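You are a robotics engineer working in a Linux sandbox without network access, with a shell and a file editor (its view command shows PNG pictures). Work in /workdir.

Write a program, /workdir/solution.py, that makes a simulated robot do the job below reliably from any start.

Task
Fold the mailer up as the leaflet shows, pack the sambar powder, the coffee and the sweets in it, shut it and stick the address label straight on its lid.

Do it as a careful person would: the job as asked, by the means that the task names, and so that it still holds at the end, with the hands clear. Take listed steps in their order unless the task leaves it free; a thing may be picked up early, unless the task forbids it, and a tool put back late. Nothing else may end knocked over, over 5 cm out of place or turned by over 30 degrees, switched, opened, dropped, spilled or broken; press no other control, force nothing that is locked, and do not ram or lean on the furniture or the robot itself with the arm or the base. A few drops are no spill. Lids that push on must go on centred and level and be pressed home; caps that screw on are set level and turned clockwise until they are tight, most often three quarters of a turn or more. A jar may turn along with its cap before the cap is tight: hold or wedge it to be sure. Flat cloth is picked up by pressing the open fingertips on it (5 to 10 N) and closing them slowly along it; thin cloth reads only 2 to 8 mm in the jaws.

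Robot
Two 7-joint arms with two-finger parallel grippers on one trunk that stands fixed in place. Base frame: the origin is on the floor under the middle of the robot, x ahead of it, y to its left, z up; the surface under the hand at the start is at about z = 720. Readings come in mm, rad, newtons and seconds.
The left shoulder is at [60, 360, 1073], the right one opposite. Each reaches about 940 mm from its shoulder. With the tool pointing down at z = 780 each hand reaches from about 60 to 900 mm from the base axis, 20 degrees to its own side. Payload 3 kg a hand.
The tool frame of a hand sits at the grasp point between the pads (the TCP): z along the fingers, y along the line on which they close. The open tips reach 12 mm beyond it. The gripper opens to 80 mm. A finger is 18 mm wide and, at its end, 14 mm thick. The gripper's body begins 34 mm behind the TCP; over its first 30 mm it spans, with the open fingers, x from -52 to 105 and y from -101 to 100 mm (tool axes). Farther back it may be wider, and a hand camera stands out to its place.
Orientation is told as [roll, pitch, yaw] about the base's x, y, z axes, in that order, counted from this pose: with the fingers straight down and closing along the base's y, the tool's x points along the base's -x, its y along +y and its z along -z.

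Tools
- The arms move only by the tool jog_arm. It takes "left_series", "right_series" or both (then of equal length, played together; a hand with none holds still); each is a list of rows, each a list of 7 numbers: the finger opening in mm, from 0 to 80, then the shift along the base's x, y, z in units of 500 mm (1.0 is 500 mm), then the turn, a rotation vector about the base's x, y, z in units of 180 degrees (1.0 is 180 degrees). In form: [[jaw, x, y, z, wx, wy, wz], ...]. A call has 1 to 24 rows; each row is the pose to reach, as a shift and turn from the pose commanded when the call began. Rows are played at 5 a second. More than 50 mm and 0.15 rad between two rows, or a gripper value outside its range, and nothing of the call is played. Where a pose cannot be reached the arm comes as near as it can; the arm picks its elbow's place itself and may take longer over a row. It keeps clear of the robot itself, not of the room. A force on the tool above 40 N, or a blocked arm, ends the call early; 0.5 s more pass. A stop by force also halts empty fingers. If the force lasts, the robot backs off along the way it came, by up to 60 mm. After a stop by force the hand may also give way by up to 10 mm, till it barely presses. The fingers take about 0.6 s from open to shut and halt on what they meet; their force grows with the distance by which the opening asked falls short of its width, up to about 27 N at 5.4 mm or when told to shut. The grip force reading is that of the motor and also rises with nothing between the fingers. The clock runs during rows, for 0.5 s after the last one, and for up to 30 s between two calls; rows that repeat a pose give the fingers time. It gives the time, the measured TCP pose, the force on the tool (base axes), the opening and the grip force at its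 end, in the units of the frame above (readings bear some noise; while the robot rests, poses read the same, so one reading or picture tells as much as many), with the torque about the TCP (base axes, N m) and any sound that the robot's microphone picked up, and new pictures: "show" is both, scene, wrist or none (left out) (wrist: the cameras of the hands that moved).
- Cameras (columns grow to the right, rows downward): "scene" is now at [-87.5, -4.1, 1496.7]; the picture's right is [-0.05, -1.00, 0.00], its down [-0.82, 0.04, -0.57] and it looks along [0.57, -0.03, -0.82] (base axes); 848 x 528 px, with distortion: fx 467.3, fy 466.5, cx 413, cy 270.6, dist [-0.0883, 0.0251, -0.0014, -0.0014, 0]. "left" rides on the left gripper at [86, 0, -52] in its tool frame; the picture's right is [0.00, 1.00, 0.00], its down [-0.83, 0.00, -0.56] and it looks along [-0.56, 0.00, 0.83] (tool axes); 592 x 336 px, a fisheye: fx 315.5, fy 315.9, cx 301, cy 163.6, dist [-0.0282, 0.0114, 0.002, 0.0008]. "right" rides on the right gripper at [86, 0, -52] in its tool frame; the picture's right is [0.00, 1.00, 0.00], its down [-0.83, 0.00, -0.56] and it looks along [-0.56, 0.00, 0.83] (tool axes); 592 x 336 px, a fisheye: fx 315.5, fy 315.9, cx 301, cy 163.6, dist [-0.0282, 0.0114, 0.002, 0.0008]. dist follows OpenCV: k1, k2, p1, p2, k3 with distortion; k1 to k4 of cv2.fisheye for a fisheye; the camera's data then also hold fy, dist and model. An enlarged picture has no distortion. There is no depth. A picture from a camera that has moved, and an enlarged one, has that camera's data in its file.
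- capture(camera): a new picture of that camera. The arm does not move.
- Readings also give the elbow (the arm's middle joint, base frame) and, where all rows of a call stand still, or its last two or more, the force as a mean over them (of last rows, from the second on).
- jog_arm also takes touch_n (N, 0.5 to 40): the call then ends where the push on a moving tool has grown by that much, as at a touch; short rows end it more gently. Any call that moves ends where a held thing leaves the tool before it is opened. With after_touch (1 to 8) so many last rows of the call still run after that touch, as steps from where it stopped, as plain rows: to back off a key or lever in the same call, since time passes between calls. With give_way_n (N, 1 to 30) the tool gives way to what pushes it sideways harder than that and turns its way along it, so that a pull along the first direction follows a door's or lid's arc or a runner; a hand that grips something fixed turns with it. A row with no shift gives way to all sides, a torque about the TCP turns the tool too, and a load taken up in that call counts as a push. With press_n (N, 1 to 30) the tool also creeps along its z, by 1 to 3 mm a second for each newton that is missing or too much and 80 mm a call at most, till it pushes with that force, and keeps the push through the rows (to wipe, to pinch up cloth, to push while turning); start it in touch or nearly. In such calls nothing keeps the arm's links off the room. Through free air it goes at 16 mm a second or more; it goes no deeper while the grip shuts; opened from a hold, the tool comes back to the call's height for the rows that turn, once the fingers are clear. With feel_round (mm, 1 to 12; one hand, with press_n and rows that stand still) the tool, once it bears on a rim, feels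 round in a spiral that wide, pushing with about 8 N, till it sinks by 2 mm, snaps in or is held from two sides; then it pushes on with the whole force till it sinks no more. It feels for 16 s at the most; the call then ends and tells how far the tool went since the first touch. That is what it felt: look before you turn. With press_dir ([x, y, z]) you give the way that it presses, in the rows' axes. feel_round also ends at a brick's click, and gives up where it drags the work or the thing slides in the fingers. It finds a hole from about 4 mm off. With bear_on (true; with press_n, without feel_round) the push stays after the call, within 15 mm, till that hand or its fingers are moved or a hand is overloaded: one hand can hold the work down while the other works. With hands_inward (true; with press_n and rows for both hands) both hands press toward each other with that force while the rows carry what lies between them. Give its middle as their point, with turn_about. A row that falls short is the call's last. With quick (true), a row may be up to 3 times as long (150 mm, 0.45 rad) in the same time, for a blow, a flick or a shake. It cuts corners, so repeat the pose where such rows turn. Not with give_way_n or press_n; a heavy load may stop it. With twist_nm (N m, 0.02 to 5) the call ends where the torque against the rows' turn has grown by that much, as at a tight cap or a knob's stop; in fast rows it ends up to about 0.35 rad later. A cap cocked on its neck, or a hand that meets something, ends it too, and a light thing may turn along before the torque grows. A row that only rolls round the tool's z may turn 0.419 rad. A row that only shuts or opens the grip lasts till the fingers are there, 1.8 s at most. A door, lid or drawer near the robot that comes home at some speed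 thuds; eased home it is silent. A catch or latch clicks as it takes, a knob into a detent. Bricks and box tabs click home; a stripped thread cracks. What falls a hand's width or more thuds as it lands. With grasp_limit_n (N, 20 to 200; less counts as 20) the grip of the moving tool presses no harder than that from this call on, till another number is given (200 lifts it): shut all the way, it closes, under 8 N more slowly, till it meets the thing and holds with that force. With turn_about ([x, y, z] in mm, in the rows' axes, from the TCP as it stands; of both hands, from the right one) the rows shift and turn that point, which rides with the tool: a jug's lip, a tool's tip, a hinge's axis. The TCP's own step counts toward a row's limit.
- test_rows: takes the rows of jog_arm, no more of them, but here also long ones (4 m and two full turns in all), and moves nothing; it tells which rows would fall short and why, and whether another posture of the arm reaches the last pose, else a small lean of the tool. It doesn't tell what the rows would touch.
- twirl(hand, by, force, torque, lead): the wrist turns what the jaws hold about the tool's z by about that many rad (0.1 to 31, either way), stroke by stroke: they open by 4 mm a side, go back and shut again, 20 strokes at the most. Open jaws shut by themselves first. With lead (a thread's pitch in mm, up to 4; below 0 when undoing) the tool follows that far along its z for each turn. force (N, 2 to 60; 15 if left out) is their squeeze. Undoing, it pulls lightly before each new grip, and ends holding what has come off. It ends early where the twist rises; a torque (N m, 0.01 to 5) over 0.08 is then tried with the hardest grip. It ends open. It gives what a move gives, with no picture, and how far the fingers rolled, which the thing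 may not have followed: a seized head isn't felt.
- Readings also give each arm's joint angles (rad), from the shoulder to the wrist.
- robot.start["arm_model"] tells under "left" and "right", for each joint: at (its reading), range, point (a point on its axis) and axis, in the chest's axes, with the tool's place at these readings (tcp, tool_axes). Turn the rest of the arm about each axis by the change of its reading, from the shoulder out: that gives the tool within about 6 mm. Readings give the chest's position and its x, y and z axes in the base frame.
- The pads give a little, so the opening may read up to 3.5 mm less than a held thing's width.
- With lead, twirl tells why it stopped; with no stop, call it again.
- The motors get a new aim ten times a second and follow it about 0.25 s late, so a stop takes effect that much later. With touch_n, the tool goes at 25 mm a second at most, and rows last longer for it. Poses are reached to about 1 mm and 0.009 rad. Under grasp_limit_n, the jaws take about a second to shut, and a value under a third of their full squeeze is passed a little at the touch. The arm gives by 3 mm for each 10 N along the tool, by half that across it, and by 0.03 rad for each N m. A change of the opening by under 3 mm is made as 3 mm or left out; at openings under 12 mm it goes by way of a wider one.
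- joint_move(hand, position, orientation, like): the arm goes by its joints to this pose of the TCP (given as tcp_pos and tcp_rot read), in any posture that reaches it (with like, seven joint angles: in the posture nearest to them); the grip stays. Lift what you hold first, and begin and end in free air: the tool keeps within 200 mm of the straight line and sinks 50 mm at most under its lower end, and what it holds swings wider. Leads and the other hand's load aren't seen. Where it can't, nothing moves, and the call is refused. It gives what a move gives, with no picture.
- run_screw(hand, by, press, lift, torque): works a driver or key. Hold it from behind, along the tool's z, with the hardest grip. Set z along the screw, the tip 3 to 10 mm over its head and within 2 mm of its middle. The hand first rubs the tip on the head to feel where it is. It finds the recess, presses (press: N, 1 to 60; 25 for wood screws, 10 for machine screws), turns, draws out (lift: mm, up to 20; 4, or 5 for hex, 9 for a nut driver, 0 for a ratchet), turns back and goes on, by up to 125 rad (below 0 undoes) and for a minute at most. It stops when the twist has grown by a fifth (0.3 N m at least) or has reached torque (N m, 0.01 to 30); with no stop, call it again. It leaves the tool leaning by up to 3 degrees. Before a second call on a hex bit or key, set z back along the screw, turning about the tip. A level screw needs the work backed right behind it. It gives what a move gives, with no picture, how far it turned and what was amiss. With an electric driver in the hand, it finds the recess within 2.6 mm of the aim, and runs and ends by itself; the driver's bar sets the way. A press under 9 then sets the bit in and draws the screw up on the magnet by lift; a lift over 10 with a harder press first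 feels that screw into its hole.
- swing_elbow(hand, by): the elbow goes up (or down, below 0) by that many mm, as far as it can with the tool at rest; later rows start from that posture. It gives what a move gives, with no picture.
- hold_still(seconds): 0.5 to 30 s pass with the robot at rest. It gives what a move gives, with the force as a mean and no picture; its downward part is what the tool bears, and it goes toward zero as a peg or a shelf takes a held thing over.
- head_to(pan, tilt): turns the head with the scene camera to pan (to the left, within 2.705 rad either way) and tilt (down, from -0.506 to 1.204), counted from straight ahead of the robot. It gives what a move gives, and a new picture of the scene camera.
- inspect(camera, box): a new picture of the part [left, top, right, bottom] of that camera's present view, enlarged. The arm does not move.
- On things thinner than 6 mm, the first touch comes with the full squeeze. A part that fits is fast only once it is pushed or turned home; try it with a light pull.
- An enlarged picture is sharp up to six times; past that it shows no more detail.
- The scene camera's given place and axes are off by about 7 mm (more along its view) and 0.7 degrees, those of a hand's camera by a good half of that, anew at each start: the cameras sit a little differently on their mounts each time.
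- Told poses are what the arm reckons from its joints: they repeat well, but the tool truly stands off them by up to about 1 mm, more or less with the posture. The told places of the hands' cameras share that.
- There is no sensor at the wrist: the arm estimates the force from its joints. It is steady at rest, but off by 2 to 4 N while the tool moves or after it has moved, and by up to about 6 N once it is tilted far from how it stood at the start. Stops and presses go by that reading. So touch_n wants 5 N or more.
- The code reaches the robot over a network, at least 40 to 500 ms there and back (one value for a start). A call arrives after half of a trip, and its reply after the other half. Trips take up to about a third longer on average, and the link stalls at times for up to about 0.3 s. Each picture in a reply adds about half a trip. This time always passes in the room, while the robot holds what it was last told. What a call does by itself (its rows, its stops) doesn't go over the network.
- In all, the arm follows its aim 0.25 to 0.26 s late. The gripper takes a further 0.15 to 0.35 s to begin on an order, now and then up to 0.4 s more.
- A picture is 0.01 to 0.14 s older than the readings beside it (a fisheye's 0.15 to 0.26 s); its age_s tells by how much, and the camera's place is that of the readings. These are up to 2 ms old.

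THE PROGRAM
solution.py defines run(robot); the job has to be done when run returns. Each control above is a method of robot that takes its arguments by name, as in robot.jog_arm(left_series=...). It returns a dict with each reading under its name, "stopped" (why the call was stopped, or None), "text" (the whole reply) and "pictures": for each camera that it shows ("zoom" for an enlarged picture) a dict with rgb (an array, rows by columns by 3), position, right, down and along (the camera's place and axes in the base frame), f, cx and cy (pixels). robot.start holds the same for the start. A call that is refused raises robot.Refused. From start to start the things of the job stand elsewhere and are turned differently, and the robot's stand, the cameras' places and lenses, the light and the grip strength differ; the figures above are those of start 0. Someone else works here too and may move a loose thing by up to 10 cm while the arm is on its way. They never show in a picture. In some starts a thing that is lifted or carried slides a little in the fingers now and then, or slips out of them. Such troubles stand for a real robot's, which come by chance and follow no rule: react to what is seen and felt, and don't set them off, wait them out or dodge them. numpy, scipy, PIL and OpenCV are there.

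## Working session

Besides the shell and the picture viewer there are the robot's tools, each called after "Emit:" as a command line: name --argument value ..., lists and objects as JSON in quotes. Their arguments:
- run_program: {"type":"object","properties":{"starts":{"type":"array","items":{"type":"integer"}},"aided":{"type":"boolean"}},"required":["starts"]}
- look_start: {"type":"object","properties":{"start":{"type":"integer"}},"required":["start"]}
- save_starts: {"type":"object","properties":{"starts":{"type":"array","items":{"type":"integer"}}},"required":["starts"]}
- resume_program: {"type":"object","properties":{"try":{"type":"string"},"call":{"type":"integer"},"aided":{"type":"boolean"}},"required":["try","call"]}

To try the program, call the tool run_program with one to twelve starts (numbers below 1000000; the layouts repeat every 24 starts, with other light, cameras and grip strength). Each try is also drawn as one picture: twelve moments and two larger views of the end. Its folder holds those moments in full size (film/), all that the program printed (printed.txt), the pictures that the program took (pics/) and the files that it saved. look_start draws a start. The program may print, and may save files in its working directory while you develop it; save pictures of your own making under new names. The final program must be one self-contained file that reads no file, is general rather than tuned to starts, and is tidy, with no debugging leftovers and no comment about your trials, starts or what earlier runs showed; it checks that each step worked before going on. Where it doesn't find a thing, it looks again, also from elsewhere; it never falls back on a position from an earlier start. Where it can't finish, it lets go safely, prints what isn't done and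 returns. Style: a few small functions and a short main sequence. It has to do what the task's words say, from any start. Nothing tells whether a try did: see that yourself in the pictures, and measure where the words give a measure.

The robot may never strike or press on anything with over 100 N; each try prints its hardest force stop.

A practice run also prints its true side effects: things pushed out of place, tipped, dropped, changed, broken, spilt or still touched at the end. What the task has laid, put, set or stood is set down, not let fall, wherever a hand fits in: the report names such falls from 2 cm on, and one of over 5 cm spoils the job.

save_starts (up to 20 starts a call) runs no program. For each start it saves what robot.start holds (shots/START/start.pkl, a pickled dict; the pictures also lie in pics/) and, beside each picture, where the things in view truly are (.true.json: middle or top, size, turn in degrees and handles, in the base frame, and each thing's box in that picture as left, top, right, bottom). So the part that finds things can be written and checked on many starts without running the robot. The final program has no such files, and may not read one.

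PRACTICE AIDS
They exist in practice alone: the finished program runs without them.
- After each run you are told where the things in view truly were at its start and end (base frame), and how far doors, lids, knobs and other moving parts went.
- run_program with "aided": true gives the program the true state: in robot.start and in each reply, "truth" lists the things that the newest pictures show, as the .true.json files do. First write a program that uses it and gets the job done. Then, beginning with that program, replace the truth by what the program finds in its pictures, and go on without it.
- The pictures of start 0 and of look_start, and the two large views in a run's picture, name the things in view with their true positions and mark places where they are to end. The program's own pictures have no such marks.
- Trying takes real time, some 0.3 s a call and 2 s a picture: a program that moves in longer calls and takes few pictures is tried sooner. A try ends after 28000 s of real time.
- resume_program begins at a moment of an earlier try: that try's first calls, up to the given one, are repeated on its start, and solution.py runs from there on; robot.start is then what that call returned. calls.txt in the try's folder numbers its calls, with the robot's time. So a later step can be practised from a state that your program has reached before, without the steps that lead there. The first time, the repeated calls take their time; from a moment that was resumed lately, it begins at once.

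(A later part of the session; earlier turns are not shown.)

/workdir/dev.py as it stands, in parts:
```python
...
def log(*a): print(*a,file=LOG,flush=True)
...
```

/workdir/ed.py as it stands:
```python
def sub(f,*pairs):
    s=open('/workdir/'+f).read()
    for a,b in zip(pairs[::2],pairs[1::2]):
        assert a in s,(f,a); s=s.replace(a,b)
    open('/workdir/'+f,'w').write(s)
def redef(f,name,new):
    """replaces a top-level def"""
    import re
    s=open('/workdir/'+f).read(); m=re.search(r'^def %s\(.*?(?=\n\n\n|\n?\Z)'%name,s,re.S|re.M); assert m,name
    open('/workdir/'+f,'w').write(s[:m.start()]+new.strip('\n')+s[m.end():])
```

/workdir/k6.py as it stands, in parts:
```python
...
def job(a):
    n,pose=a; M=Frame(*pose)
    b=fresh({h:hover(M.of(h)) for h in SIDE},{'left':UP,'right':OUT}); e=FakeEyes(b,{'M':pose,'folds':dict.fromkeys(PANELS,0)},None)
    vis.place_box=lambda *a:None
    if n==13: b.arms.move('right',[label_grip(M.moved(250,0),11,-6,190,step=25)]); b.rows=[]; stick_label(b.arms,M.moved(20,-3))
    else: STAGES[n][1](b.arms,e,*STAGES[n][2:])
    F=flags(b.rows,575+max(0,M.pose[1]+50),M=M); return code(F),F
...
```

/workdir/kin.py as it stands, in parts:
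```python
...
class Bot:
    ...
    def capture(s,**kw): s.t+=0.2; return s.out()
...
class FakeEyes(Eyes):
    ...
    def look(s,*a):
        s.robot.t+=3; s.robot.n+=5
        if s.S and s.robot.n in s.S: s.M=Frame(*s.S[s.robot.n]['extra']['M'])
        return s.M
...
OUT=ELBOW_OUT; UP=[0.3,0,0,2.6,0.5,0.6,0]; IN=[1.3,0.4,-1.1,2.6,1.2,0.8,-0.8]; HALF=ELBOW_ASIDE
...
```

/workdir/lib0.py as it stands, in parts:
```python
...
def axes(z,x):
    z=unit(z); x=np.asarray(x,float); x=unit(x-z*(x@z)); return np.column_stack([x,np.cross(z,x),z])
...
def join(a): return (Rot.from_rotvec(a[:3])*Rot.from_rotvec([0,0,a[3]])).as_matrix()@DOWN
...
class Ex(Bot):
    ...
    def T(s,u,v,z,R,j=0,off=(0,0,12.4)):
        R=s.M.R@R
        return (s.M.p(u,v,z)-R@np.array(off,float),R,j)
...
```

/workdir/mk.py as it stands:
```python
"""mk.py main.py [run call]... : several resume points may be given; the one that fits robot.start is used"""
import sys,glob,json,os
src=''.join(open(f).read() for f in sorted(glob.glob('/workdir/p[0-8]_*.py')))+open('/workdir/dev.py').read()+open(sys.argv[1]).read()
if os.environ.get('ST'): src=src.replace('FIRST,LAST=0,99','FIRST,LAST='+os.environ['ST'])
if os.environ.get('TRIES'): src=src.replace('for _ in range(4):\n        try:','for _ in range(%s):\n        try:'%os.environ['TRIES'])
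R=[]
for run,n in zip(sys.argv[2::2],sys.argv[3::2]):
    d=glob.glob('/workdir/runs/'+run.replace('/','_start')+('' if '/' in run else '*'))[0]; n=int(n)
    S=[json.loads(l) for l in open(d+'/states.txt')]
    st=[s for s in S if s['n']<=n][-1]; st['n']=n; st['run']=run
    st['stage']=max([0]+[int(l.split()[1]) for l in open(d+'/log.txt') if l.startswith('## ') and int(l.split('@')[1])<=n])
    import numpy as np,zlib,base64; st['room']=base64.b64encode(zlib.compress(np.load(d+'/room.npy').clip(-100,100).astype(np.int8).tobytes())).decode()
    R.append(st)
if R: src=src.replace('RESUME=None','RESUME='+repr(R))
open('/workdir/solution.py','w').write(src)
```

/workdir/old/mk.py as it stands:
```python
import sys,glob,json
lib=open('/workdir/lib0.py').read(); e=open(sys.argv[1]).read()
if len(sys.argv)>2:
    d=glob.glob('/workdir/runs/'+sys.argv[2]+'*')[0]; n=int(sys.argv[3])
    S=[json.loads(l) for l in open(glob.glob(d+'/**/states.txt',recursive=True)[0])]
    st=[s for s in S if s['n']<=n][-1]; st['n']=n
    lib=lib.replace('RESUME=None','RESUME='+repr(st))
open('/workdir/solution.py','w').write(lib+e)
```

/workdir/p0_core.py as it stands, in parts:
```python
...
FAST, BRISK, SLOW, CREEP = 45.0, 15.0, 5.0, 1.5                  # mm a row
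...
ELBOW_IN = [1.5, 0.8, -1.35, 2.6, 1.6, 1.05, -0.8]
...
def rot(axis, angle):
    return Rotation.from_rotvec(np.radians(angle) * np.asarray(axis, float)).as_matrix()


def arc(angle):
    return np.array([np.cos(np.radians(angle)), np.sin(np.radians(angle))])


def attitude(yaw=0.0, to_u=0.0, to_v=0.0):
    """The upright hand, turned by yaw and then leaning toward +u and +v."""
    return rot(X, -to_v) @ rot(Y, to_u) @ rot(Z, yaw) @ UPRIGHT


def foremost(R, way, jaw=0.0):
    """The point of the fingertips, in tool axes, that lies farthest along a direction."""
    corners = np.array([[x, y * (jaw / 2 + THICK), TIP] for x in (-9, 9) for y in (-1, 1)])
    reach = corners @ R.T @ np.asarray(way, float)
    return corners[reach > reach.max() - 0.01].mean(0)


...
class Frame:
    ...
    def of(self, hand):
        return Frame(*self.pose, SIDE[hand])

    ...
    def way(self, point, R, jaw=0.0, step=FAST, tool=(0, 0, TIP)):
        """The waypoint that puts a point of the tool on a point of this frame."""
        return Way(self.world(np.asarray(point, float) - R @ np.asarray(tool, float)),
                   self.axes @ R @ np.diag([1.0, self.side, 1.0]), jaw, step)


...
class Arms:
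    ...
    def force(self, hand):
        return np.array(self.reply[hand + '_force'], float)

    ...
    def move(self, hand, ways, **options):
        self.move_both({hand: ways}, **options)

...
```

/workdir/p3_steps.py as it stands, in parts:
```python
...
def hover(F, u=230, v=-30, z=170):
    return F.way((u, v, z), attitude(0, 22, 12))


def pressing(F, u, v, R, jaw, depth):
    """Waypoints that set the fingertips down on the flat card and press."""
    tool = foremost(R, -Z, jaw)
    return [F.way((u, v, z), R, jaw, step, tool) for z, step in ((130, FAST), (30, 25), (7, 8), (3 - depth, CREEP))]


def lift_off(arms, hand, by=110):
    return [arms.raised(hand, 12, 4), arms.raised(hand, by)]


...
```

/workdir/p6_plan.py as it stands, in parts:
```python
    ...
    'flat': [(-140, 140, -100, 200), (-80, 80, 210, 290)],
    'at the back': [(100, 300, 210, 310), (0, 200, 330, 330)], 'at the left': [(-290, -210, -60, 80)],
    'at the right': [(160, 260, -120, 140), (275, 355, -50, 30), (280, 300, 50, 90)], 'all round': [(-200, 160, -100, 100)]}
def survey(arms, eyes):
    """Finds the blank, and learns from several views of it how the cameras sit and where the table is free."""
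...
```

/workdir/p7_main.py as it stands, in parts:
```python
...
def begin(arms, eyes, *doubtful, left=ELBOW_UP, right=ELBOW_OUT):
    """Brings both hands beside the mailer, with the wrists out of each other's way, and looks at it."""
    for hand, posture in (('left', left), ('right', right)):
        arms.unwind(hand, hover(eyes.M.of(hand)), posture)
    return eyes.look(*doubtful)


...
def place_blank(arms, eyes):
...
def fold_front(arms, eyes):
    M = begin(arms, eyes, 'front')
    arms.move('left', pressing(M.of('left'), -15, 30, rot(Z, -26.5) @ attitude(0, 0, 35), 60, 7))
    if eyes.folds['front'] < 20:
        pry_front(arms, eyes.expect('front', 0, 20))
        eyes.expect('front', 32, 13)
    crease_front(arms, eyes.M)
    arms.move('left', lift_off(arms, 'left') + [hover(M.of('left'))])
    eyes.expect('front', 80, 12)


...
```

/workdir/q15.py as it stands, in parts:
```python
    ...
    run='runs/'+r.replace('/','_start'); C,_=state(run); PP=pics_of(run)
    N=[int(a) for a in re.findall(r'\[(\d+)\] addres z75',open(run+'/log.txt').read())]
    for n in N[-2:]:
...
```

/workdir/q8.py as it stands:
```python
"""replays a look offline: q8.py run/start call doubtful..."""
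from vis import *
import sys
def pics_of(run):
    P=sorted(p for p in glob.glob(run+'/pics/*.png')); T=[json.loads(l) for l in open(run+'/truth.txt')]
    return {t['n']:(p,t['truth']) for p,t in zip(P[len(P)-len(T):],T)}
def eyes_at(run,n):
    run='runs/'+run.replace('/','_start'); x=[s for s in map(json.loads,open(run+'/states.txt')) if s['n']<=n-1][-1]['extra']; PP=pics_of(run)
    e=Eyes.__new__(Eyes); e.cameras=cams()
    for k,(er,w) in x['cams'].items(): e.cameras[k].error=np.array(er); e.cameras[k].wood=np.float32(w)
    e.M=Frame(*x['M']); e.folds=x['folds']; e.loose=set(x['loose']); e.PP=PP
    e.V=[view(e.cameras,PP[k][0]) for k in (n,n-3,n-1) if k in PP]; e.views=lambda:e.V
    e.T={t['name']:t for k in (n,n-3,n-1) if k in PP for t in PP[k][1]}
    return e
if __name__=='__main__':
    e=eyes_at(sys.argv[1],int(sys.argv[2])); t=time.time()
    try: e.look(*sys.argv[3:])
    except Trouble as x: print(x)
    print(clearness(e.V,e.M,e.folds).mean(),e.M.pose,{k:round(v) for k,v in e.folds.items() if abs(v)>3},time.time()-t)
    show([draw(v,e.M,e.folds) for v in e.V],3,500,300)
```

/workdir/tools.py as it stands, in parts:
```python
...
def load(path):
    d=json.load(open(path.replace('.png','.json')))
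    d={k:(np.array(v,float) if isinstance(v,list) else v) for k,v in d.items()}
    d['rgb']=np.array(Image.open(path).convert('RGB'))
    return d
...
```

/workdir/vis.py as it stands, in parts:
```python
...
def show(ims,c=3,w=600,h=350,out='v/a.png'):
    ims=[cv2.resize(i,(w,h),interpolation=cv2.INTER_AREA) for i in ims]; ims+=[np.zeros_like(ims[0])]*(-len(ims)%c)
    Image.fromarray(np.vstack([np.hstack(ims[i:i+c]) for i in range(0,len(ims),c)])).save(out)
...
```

```bash
cd /workdir && export OMP_NUM_THREADS=1; python3 - <<'E'
from ed import *
sub('p6_plan.py',"(-290, -210, -60, 80)","(-270, -210, -60, 80)")
E
cat > k12.py <<'E'
from kin import *
import k6
b0=vis.begin
for nm,post in (('OUT',OUT),('ASIDE',HALF),('UP',UP),('IN',ELBOW_IN)):
    vis.begin=lambda a,e,*d,**k:b0(a,e,*d,right=post)
    print(nm)
    for pose in ((490,-80,-90),(500,-110,-86),(520,-100,-92),(500,-20,-92),(490,40,-94),(460,160,-100)):
        F=k6.job((2,pose))[1]; print('  ',pose,' '.join(f'{k}={v:.3g}' for k,v in F.items()).replace('_front',''))
E
python3 k12.py
```

```text
OUT
   (490, -80, -90) crease.r:dq=1.58 crease.r:body=135 crease.r:block-cam=-7.14
   (500, -110, -86) crease.r:dq=0.557 crease.r:body=148 crease.r:block-cam=-7.14
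   (520, -100, -92) crease.r:dq=1.28 crease.r:body=148 crease.r:block-cam=-7.14
   (500, -20, -92) crease.r:dq=0.872 crease.r:block-cam=-7.14
   (490, 40, -94) crease.r:block-cam=-7.14 crease.r:dq=0.631
   (460, 160, -100) crease.r:block-cam=-7.14 crease.r:dq=0.532
ASIDE
   (490, -80, -90) pry.r:dq=0.538 crease.r:dq=1.58 crease.r:body=135 crease.r:block-cam=-7.14
   (500, -110, -86) crease.r:block-cam=-7.14 crease.r:dq=0.67
   (520, -100, -92) crease.r:dq=1.28 crease.r:body=148 crease.r:block-cam=-7.14
   (500, -20, -92) crease.r:dq=0.872 crease.r:block-cam=-7.14
   (490, 40, -94) crease.r:block-cam=-7.14 crease.r:dq=0.631
   (460, 160, -100) crease.r:block-cam=-7.14 crease.r:dq=0.532
UP
   (490, -80, -90) crease.r:body=152 crease.r:block-cam=-7.14 crease.r:dq=0.944
   (500, -110, -86) crease.r:body=136 crease.r:block-cam=-7.14 crease.r:dq=1.7
   (520, -100, -92) crease.r:block-cam=-7.14 crease.r:dq=0.919
   (500, -20, -92) crease.r:block-cam=-7.14 crease.r:dq=0.723
   (490, 40, -94) crease.r:block-cam=-7.14 crease.r:dq=0.555
   (460, 160, -100) crease.r:block-cam=-7.14
IN
   (490, -80, -90) crease.r:block-cam=-7.14
   (500, -110, -86) crease.r:block-cam=-7.14
   (520, -100, -92) crease.r:block-cam=-7.14
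   (500, -20, -92) crease.r:block-cam=-7.14
   (490, 40, -94) crease.r:block-cam=-7.14
   (460, 160, -100) crease.r:block-cam=-7.14
```

```bash
cd /workdir && export OMP_NUM_THREADS=1; python3 - <<'E'
from ed import *
sub('p7_main.py',"M = begin(arms, eyes, 'front')","M = begin(arms, eyes, 'front', right=ELBOW_IN)")
E
cat > m6.py <<'E'
def main(arms,eyes):
    survey(arms,eyes); place_blank(arms,eyes)
    M = begin(arms, eyes, 'front', right=ELBOW_IN)
    log('## 2 x @%d'%arms.robot.n)
    for lean,r0,z0,z1 in ((2,62.5,1.5,-1.2),(2,60,1.5,-1.2),(2,62.5,1.5,-2.2),(6,62.5,1.5,-1.2),(2,62.5,0.5,-1.2)):
        arms.move('left', pressing(M.of('left'), -15, 30, rot(Z, -26.5) @ attitude(0, 0, 35), 60, 7))
        M=eyes.look('front'); F, R = M, attitude(-25, 0, lean); tool = foremost(R, Y)
        def at(angle, reach, z, step):
            c, s = arc(angle)
            return F.way((40, -54 + min(3, angle / 10) - reach * c - 1.8 * s, 1.5 + z + reach * s - 1.8 * c), R, 0, step, tool)
        o=f'{lean} {r0} {z0} {z1}:'
        arms.move('right', [at(0, 76, 90, FAST), at(0, 76, 25, 25), at(0, 76, 6, 8), at(0, 74, z0+1, CREEP)]); f0=arms.force('right')
        f=lambda:f" {(M.axes.T@(arms.force('right')-f0)).round(1)}"
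        arms.move('right',[at(0, 74, z0, CREEP),at(0, r0, z0, CREEP)]); o+=f()
        arms.move('right',[at(0, r0, z1, CREEP)]*2); o+=f()
        arms.move('right', [at(a, r0, 0, SLOW) for a in [1, 2, 4, 7, 9]]); o+=f()
        arms.robot.capture(camera='right'); T={t['name']:t for t in arms.robot.fresh}
        log(o,[t['now'] for n,t in T.items() if 'front wall' in n])
        arms.move('right',[at(2,r0,0,SLOW),at(2,80,0,SLOW),at(0,80,90,FAST),hover(M)])
        arms.move('left',lift_off(arms,'left'))
    log(np.round(arms.reply['right_joint angles'],2))
E
python3 mk.py m6.py
```

```text
(no output)
```

Emit:
run_program --starts '[51,56,25]' --aided true

```text
start 51: the program ran to its end; ended at 201 s after 118 calls; force stops 0; side effects: none; picture: runs/086_start51/film.png
truly, at the start (base frame, mm): mailer middle [375.0, 193.0, 721.0], turned -90.0 degrees; sambar powder middle [432.0, 492.0, 738.0], turned -36.0 degrees; mailer inside top [379.0, 193.0, 723.0], turned -90.0 degrees; coffee middle [478.0, 563.0, 738.0], turned -32.0 degrees; sweets middle [524.0, 635.0, 738.0], turned -28.0 degrees; address label middle [338.0, -176.0, 795.0], turned -120.0 degrees; mailer right back ear middle [463.0, 80.0, 721.0], turned to 0.0 degrees (shut 90.0, open 0.0); mailer right lid wing middle [551.0, 87.0, 721.0], turned to 0.0 degrees (shut 90.0, open 0.0); mailer right outer wall middle [376.0, 65.0, 721.0], turned to -0.0 degrees (shut 90.0, open 0.0); mailer right wall top middle [376.0, 27.0, 721.0], turned to 0.0 degrees (shut 90.0, open 0.0); mailer right inner wall middle [376.0, -10.0, 721.0], turned to 0.0 degrees (shut 90.0, open 0.0); mailer back wall middle [463.0, 194.0, 721.0], turned to -0.0 degrees (shut 90.0, open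 0.0); mailer lid middle [550.0, 195.0, 721.0], turned to -0.0 degrees (shut 90.0, open 0.0); parcel goods board middle [478.0, 563.0, 724.0], turned -32.0 degrees; mailer right front ear middle [288.0, 79.0, 721.0], turned to -0.0 degrees (shut 90.0, open 0.0); mailer tuck flap middle [633.0, 195.0, 721.0], turned to -0.0 degrees (shut 90.0, open 0.0)
truly, at the end (base frame, mm): mailer middle [466.0, 162.0, 722.0], turned -97.0 degrees; sambar powder middle [434.0, 492.0, 738.0], turned -36.0 degrees; mailer inside top [470.0, 162.0, 723.0], turned -97.0 degrees; coffee middle [479.0, 564.0, 738.0], turned -32.0 degrees; sweets middle [524.0, 636.0, 738.0], turned -28.0 degrees; address label middle [338.0, -176.0, 795.0], turned -120.0 degrees; mailer back wall middle [554.0, 151.0, 722.0], turned to -0.0 degrees (shut 90.0, open 0.0); mailer front wall middle [378.0, 173.0, 722.0], turned to 1.1 degrees (shut 90.0, open 0.0); mailer right outer wall middle [451.0, 35.0, 722.0], turned to 0.0 degrees (shut 90.0, open 0.0); mailer right back ear middle [539.0, 39.0, 722.0], turned to 0.0 degrees (shut 90.0, open 0.0); mailer right inner wall middle [441.0, -39.0, 722.0], turned to 0.0 degrees (shut 90.0, open 0.0); mailer left back ear middle [566.0, 265.0, 722.0], turned to 0.0 degrees (shut 90.0, open 0.0); mailer left outer wall middle [482.0, 289.0, 722.0], turned to 0.0 degrees (shut 90.0, open 0.0); mailer right front ear middle [366.0, 60.0, 722.0], turned to 0.0 degrees (shut 90.0, open 0.0); mailer lid middle [640.0, 141.0, 722.0], turned to -0.0 degrees (shut 90.0, open 0.0); mailer right wall top middle [446.0, -2.0, 722.0], turned to 0.2 degrees (shut 90.0, open 0.0)
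truly, parts that move: mailer right back ear turns from 90 (shut) to 0 (open) degrees: 0 at the start, 0 to 0 on the way, 0 at the end; mailer right lid wing turns from 90 (shut) to 0 (open) degrees: 0 at the start, 0 to 0 on the way, 0 at the end; mailer right outer wall turns from 90 (shut) to 0 (open) degrees: -0 at the start, -0 to -0 on the way, 0 at the end; mailer right wall top turns from 90 (shut) to 0 (open) degrees: 0 at the start, 0 to 0.2 on the way, 0.2 at the end; mailer right inner wall turns from 90 (shut) to 0 (open) degrees: 0 at the start, 0 to 0 on the way, 0 at the end; mailer back wall turns from 90 (shut) to 0 (open) degrees: -0 at the start, -0 to -0 on the way, -0 at the end; mailer lid turns from 90 (shut) to 0 (open) degrees: -0 at the start, -0 to -0 on the way, -0 at the end; mailer right front ear turns from 90 (shut) to 0 (open) degrees: -0 at the start, -0 to -0 on the way, 0 at the end

start 56: the program ran to its end; ended at 234 s after 120 calls; force stops 1, the hardest at 40 N; side effects: none; picture: runs/086_start56/film.png
truly, at the start (base frame, mm): mailer middle [456.0, 125.0, 721.0], turned -134.0 degrees; sambar powder middle [611.0, 497.0, 738.0], turned 73.0 degrees; mailer inside top [459.0, 122.0, 723.0], turned -134.0 degrees; coffee middle [528.0, 516.0, 738.0], turned 77.0 degrees; sweets middle [445.0, 535.0, 738.0], turned 81.0 degrees; address label middle [441.0, -204.0, 795.0], turned -112.0 degrees; mailer left lid wing middle [657.0, 80.0, 721.0], turned to 0.0 degrees (shut 90.0, open 0.0); mailer lid middle [582.0, 2.0, 721.0], turned to -0.0 degrees (shut 90.0, open 0.0); mailer tuck flap middle [642.0, -56.0, 721.0], turned to -0.0 degrees (shut 90.0, open 0.0); mailer left back ear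 middle [598.0, 146.0, 721.0], turned to 0.0 degrees (shut 90.0, open 0.0); mailer back wall middle [520.0, 63.0, 721.0], turned to -0.0 degrees (shut 90.0, open 0.0); mailer right lid wing middle [507.0, -74.0, 721.0], turned to 0.0 degrees (shut 90.0, open 0.0); mailer leaflet middle [927.0, 34.0, 853.0], turned -94.0 degrees; mailer right back ear middle [439.0, -18.0, 721.0], turned to 0.0 degrees (shut 90.0, open 0.0); mailer left outer wall middle [545.0, 216.0, 721.0], turned to -0.0 degrees (shut 90.0, open 0.0); mailer left wall top middle [572.0, 244.0, 721.0], turned to 0.0 degrees (shut 90.0, open 0.0)
truly, at the end (base frame, mm): mailer middle [493.0, 108.0, 721.0], turned -97.0 degrees; sambar powder middle [611.0, 497.0, 738.0], turned 73.0 degrees; mailer inside top [497.0, 108.0, 723.0], turned -97.0 degrees; coffee middle [528.0, 516.0, 738.0], turned 77.0 degrees; sweets middle [445.0, 535.0, 738.0], turned 81.0 degrees; address label middle [441.0, -204.0, 795.0], turned -112.0 degrees; mailer back wall middle [581.0, 97.0, 722.0], turned to 0.0 degrees (shut 90.0, open 0.0); mailer front wall middle [405.0, 119.0, 722.0], turned to 1.2 degrees (shut 90.0, open 0.0); mailer right outer wall middle [477.0, -19.0, 722.0], turned to 0.0 degrees (shut 90.0, open 0.0); mailer right back ear middle [565.0, -15.0, 722.0], turned to 0.0 degrees (shut 90.0, open 0.0); label feeder middle [479.0, -219.0, 757.0], turned -112.0 degrees; mailer right inner wall middle [468.0, -93.0, 722.0], turned to -0.0 degrees (shut 90.0, open 0.0); mailer left back ear middle [593.0, 211.0, 722.0], turned to 0.0 degrees (shut 90.0, open 0.0); mailer left outer wall middle [509.0, 235.0, 722.0], turned to 0.0 degrees (shut 90.0, open 0.0); mailer right front ear middle [392.0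, 6.0, 722.0], turned to 0.0 degrees (shut 90.0, open 0.0); mailer right wall top middle [472.0, -56.0, 722.0], turned to 0.1 degrees (shut 90.0, open 0.0)
truly, parts that move: mailer left lid wing turns from 90 (shut) to 0 (open) degrees: 0 at the start, 0 to 0 on the way, 0 at the end; mailer lid turns from 90 (shut) to 0 (open) degrees: -0 at the start, -0 to -0 on the way, -0 at the end; mailer tuck flap turns from 90 (shut) to 0 (open) degrees: -0 at the start, -0 to -0 on the way, -0 at the end; mailer left back ear turns from 90 (shut) to 0 (open) degrees: 0 at the start, 0 to 0 on the way, 0 at the end; mailer back wall turns from 90 (shut) to 0 (open) degrees: -0 at the start, -0 to -0 on the way, 0 at the end; mailer right lid wing turns from 90 (shut) to 0 (open) degrees: 0 at the start, 0 to 0 on the way, 0 at the end; mailer right back ear turns from 90 (shut) to 0 (open) degrees: 0 at the start, 0 to 0 on the way, 0 at the end; mailer left outer wall turns from 90 (shut) to 0 (open) degrees: -0 at the start, -0 to -0 on the way, 0 at the end

start 25: the program ran to its end; ended at 177 s after 119 calls; force stops 0; side effects: none; picture: runs/086_start25/film.png
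truly, at the start (base frame, mm): mailer middle [436.0, -112.0, 721.0], turned -79.0 degrees; sambar powder middle [531.0, 346.0, 738.0], turned -160.0 degrees; mailer inside top [440.0, -112.0, 723.0], turned -79.0 degrees; coffee middle [566.0, 268.0, 738.0], turned -156.0 degrees; sweets middle [601.0, 191.0, 738.0], turned -152.0 degrees; address label middle [531.0, -443.0, 795.0], turned -75.0 degrees; mailer right back ear middle [544.0, -207.0, 721.0], turned to 0.0 degrees (shut 90.0, open 0.0); mailer right lid wing middle [629.0, -183.0, 721.0], turned to 0.0 degrees (shut 90.0, open 0.0); mailer right outer wall middle [462.0, -238.0, 721.0], turned to -0.0 degrees (shut 90.0, open 0.0); mailer right wall top middle [469.0, -275.0, 721.0], turned to 0.0 degrees (shut 90.0, open 0.0); mailer back wall middle [523.0, -95.0, 721.0], turned to -0.0 degrees (shut 90.0, open 0.0); mailer right inner wall middle [477.0, -311.0, 721.0], turned to 0.0 degrees (shut 90.0, open 0.0); mailer lid middle [608.0, -78.0, 721.0], turned to -0.0 degrees (shut 90.0, open 0.0); label feeder middle [571.0, -433.0, 757.0], turned -75.0 degrees; parcel goods board middle [566.0, 268.0, 724.0], turned -156.0 degrees; mailer right front ear middle [374.0, -241.0, 721.0], turned to -0.0 degrees (shut 90.0, open 0.0)
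truly, at the end (base frame, mm): mailer middle [512.0, -109.0, 721.0], turned -83.0 degrees; sambar powder middle [531.0, 346.0, 738.0], turned -160.0 degrees; mailer inside top [516.0, -109.0, 723.0], turned -83.0 degrees; coffee middle [566.0, 268.0, 738.0], turned -156.0 degrees; sweets middle [601.0, 191.0, 738.0], turned -152.0 degrees; address label middle [531.0, -443.0, 795.0], turned -75.0 degrees; mailer back wall middle [600.0, -99.0, 721.0], turned to 0.0 degrees (shut 90.0, open 0.0); mailer front wall middle [424.0, -120.0, 722.0], turned to 1.1 degrees (shut 90.0, open 0.0); mailer right outer wall middle [527.0, -237.0, 722.0], turned to 0.0 degrees (shut 90.0, open 0.0); mailer right back ear middle [612.0, -212.0, 722.0], turned to 0.0 degrees (shut 90.0, open 0.0); label feeder middle [571.0, -433.0, 757.0], turned -75.0 degrees; mailer right inner wall middle [536.0, -311.0, 722.0], turned to 0.0 degrees (shut 90.0, open 0.0); mailer left back ear middle [585.0, 14.0, 722.0], turned to 0.0 degrees (shut 90.0, open 0.0); mailer left outer wall middle [497.0, 18.0, 721.0], turned to 0.0 degrees (shut 90.0, open 0.0); mailer right front ear middle [439.0, -233.0, 722.0], turned to 0.0 degrees (shut 90.0, open 0.0); mailer lid middle [686.0, -89.0, 722.0], turned to 0.0 degrees (shut 90.0, open 0.0)
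truly, parts that move: mailer right back ear turns from 90 (shut) to 0 (open) degrees: 0 at the start, 0 to 0 on the way, 0 at the end; mailer right lid wing turns from 90 (shut) to 0 (open) degrees: 0 at the start, 0 to 0 on the way, 0 at the end; mailer right outer wall turns from 90 (shut) to 0 (open) degrees: -0 at the start, -0 to -0 on the way, 0 at the end; mailer right wall top turns from 90 (shut) to 0 (open) degrees: 0 at the start, 0 to 0.1 on the way, 0.1 at the end; mailer back wall turns from 90 (shut) to 0 (open) degrees: -0 at the start, -0 to -0 on the way, 0 at the end; mailer right inner wall turns from 90 (shut) to 0 (open) degrees: 0 at the start, 0 to 0 on the way, 0 at the end; mailer lid turns from 90 (shut) to 0 (open) degrees: -0 at the start, -0 to -0 on the way, 0 at the end; mailer right front ear turns from 90 (shut) to 0 (open) degrees: -0 at the start, -0 to -0 on the way, 0 at the end
```

```bash
cd /workdir && ./lg | grep -vE '^\[[0-9]+\] f? ' | cut -c1-150;  ./lg | grep -E '^\[[0-9]+\] f ' | awk 'NR%6==1||NR%6==2'
```

```text
== 086_start25
## 2 x @54
2 62.5 1.5 -1.2: [-0.7 -6.8  0.5] [-1.6 -7.4  6.1] [-0.5 -5.7 -1.8] [7.4]
2 60 1.5 -1.2: [ 1.3 -7.3  1.4] [ 1.5 -8.   8.1] [ 1.6 -7.8 -0.8] [6.6]
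2 62.5 1.5 -2.2: [ 0.8 -7.3 -0.3] [ 1.1 -8.6  6.5] [ 0.8 -5.4 -3.5] [7.4]
6 62.5 1.5 -1.2: [ 1.3 -5.8 -0.4] [-0.7 -7.5  5.5] [ 1.4 -7.8 -2.2] [6.9]
2 62.5 0.5 -1.2: [ 2.5 -6.5  0.2] [ 0.9 -8.8  7.3] [ 1.6 -4.8 -1.1] [7.7]
[ 1.22  0.56 -1.34  2.31  0.9   1.27 -0.79]
== 086_start51
## 2 x @53
2 62.5 1.5 -1.2: [ 1.6 -6.4  0.1] [ 2.7 -8.5  7.2] [ 0.8 -9.4 -2.6] [5.8]
2 60 1.5 -1.2: [ 1.4 -7.   0.1] [ 2.7 -8.2  7. ] [ 0.7 -8.7 -3. ] [6.1]
2 62.5 1.5 -2.2: [ 1.5 -7.7 -0.4] [ 3.3 -8.5  6. ] [ 2.  -9.8 -4.8] [6.7]
6 62.5 1.5 -1.2: [ 1.4 -7.1 -2. ] [ 2.3 -7.   2.8] [ 1.8 -6.3 -4.3] [6.8]
2 62.5 0.5 -1.2: [ 1.  -9.6 -0.8] [  3.6 -10.1   2.4] [ 0.8 -6.1 -2.1] [7.6]
[ 2.13  0.55 -1.53  2.51  1.29  1.02 -0.17]
== 086_start56
## 2 x @53
2 62.5 1.5 -1.2: [ 0.2 -5.1 -0.9] [ 1.4 -5.8  4.4] [ 1.3 -4.3 -3.2] [6.4]
  [73] STOP stopped in row 2 (left hand): the force on the tool passed its limit at 40 N (the readings are from after the 
2 60 1.5 -1.2: [ 2.2 -8.9 -1.4] [  2.7 -10.8   2.5] [ 2.6 -9.3 -3.5] [6.7]
2 62.5 1.5 -2.2: [ 0.2 -8.   0.2] [  0.9 -10.2   8.1] [ 1.6 -8.8 -3.2] [7.1]
6 62.5 1.5 -1.2: [ 0.5 -7.6  1.2] [ 1.2 -8.6  7.5] [ 0.2 -7.3 -2.5] [6.7]
2 62.5 0.5 -1.2: [  4.  -10.6   1.8] [ 3.2 -9.5  3.3] [ 0.3 -5.1 -3.4] [7.8]
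[ 2.    0.51 -1.55  2.52  1.22  1.04 -0.27]
[54] f t=61 Q0.96 M(499 -110 -85)
[60] f t=69 Q0.91 M(499 -111 -85)
[53] f t=70 Q0.95 M(454 163 -98)
[59] f t=80 Q0.93 M(454 163 -98)
[53] f t=83 Q0.96 M(478 110 -97)
[59] f t=94 Q0.96 M(478 110 -97)
```

```bash
cd /workdir && export OMP_NUM_THREADS=1; ./lg 085_start35 | sed -n '/## 13/,$p' | cut -c1-120 | head -14; grep -h 'addres z200\|addres z70' runs/08[45]*/log.txt | awk '{$1="";$2="";printf "%s%s",$0,($3=="z70"?"\n":" |")}' | cut -c1-170; cat > q17.py <<'E'
from q8 import *
import re
ims=[]
for r in sys.argv[1:]:
    run='runs/'+r.replace('/','_start'); PP=pics_of(run); L=open(run+'/log.txt').read()
    N=[int(a) for a in re.findall(r'\[(\d+)\] addres z200',L)][:2]; N+=[N[1]+5,N[1]+4,N[1]+2]+[int(a) for a in re.findall(r'\[(\d+)\] addres z70',L)][:1]
    ims+=[load(PP[n][0])['rgb'] for n in N]
show(ims,3,480,290)
E
python3 q17.py 085/35
```

```text
## 13 peel the label off @496
[506]  t=895 Q0.85 M(497 12 -92) RW=71/94
   [509] addres z75 0.94 err(1.2 0.6 -0.5) top76
   [512] addres z75 0.97 err(0.2 -1.9 -0.5) top76
   [518] addres z200 0.59 err(8.9 -33.5 28.4) top213
## 14 stick the label on @518
   [521] addres z200 0.59 err(8.1 -33.8 27.9) top212
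[526]  t=929 Q0.84 M(497 12 -92) RW=64/94
[546] ?l t=1001 Q0.93 M(497 11 -92) LW=76/94
   [547] addres z70 0.92 err(-0.0 -0.2 -0.2) top72
  [547] >> Could not stick the label on: the label does not lie straight on the lid
   [554] addres z200 0.10 err(-30.2 -5.2 -18.2) top72
  [554] >> Could not stick the label on: the label is not in the jaws
   [561] addres z200 0.10 err(-31.7 -4.9 -18.2) top72
  z200 0.77 err(-0.9 -32.6 -0.0) top210 |  z200 0.76 err(-0.9 -33.6 -0.0) top210 |  z70 0.93 err(-1.0 0.2 1.3) top72
  z200 0.76 err(-0.6 -36.8 -0.5) top207 |  z200 0.76 err(0.1 -36.9 -2.0) top207 |  z70 0.93 err(0.1 0.1 1.1) top72
  z200 0.77 err(-0.4 -35.5 -0.8) top208 |  z200 0.77 err(-0.9 -35.5 -0.8) top208 |  z70 0.93 err(0.7 -0.9 -0.3) top72
  z200 0.72 err(4.9 -37.1 8.8) top211 |  z200 0.72 err(6.2 -37.1 9.3) top211 |  z70 0.93 err(0.4 1.1 0.2) top72
  z200 0.59 err(8.9 -33.5 28.4) top213 |  z200 0.59 err(8.1 -33.8 27.9) top212 |  z70 0.92 err(-0.0 -0.2 -0.2) top72
  z200 0.10 err(-30.2 -5.2 -18.2) top72 |  z200 0.10 err(-31.7 -4.9 -18.2) top72 |  z200 0.10 err(-31.2 -5.2 -18.2) top72 |  z200 0.77 err(-0.5 -36.9 0.1) top207 |  z200 
  z200 0.76 err(-0.1 -36.8 -0.2) top207 |  z200 0.77 err(-1.4 -36.8 -0.7) top207 |  z70 0.91 err(-0.6 -0.4 0.2) top72
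  z200 0.76 err(1.7 -32.3 1.1) top212 |  z200 0.77 err(0.9 -30.4 1.6) top212 |  z70 0.93 err(-0.1 0.3 0.4) top72
```

View /workdir/v/a.png

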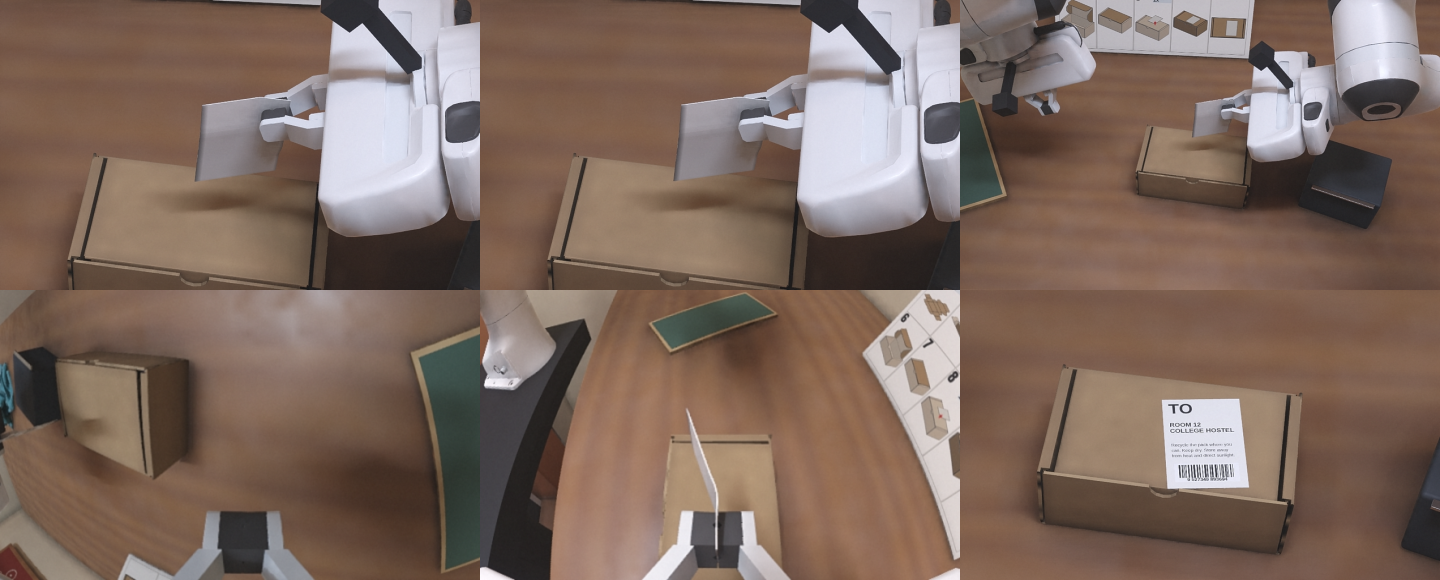

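```bash
cd /workdir && ls
```

```text
chk.py
dev.py
ed.py
fake.py
foot.py
jq.py
jumps.py
k1.py
k10.py
k11.py
k12.py
k2.py
k3.py
k4.py
k5.py
k6.py
k7.py
k8.py
k9.py
kin.py
lab.py
lg
lib0.py
log.txt
ls_
m1.py
m2.py
m3.py
m4.py
m5.py
m6.py
mk.py
mkfinal
mv.py
old
p0_core.py
p1_model.py
p2_vision.py
p3_steps.py
p4_pack.py
p5_label.py
p6_plan.py
p7_main.py
p9_run.py
pics
q1.py
q10.py
q11.py
q12.py
q13.py
q14.py
q15.py
q16.py
q17.py
q2.py
q3.py
q4.py
q5.py
q6.py
q7.py
q8.py
q9.py
runs
shots
solution.py
st.py
start0
t1.py
t2.py
t3.py
t4.py
tools.py
top.py
tr.py
v
vis.py
```

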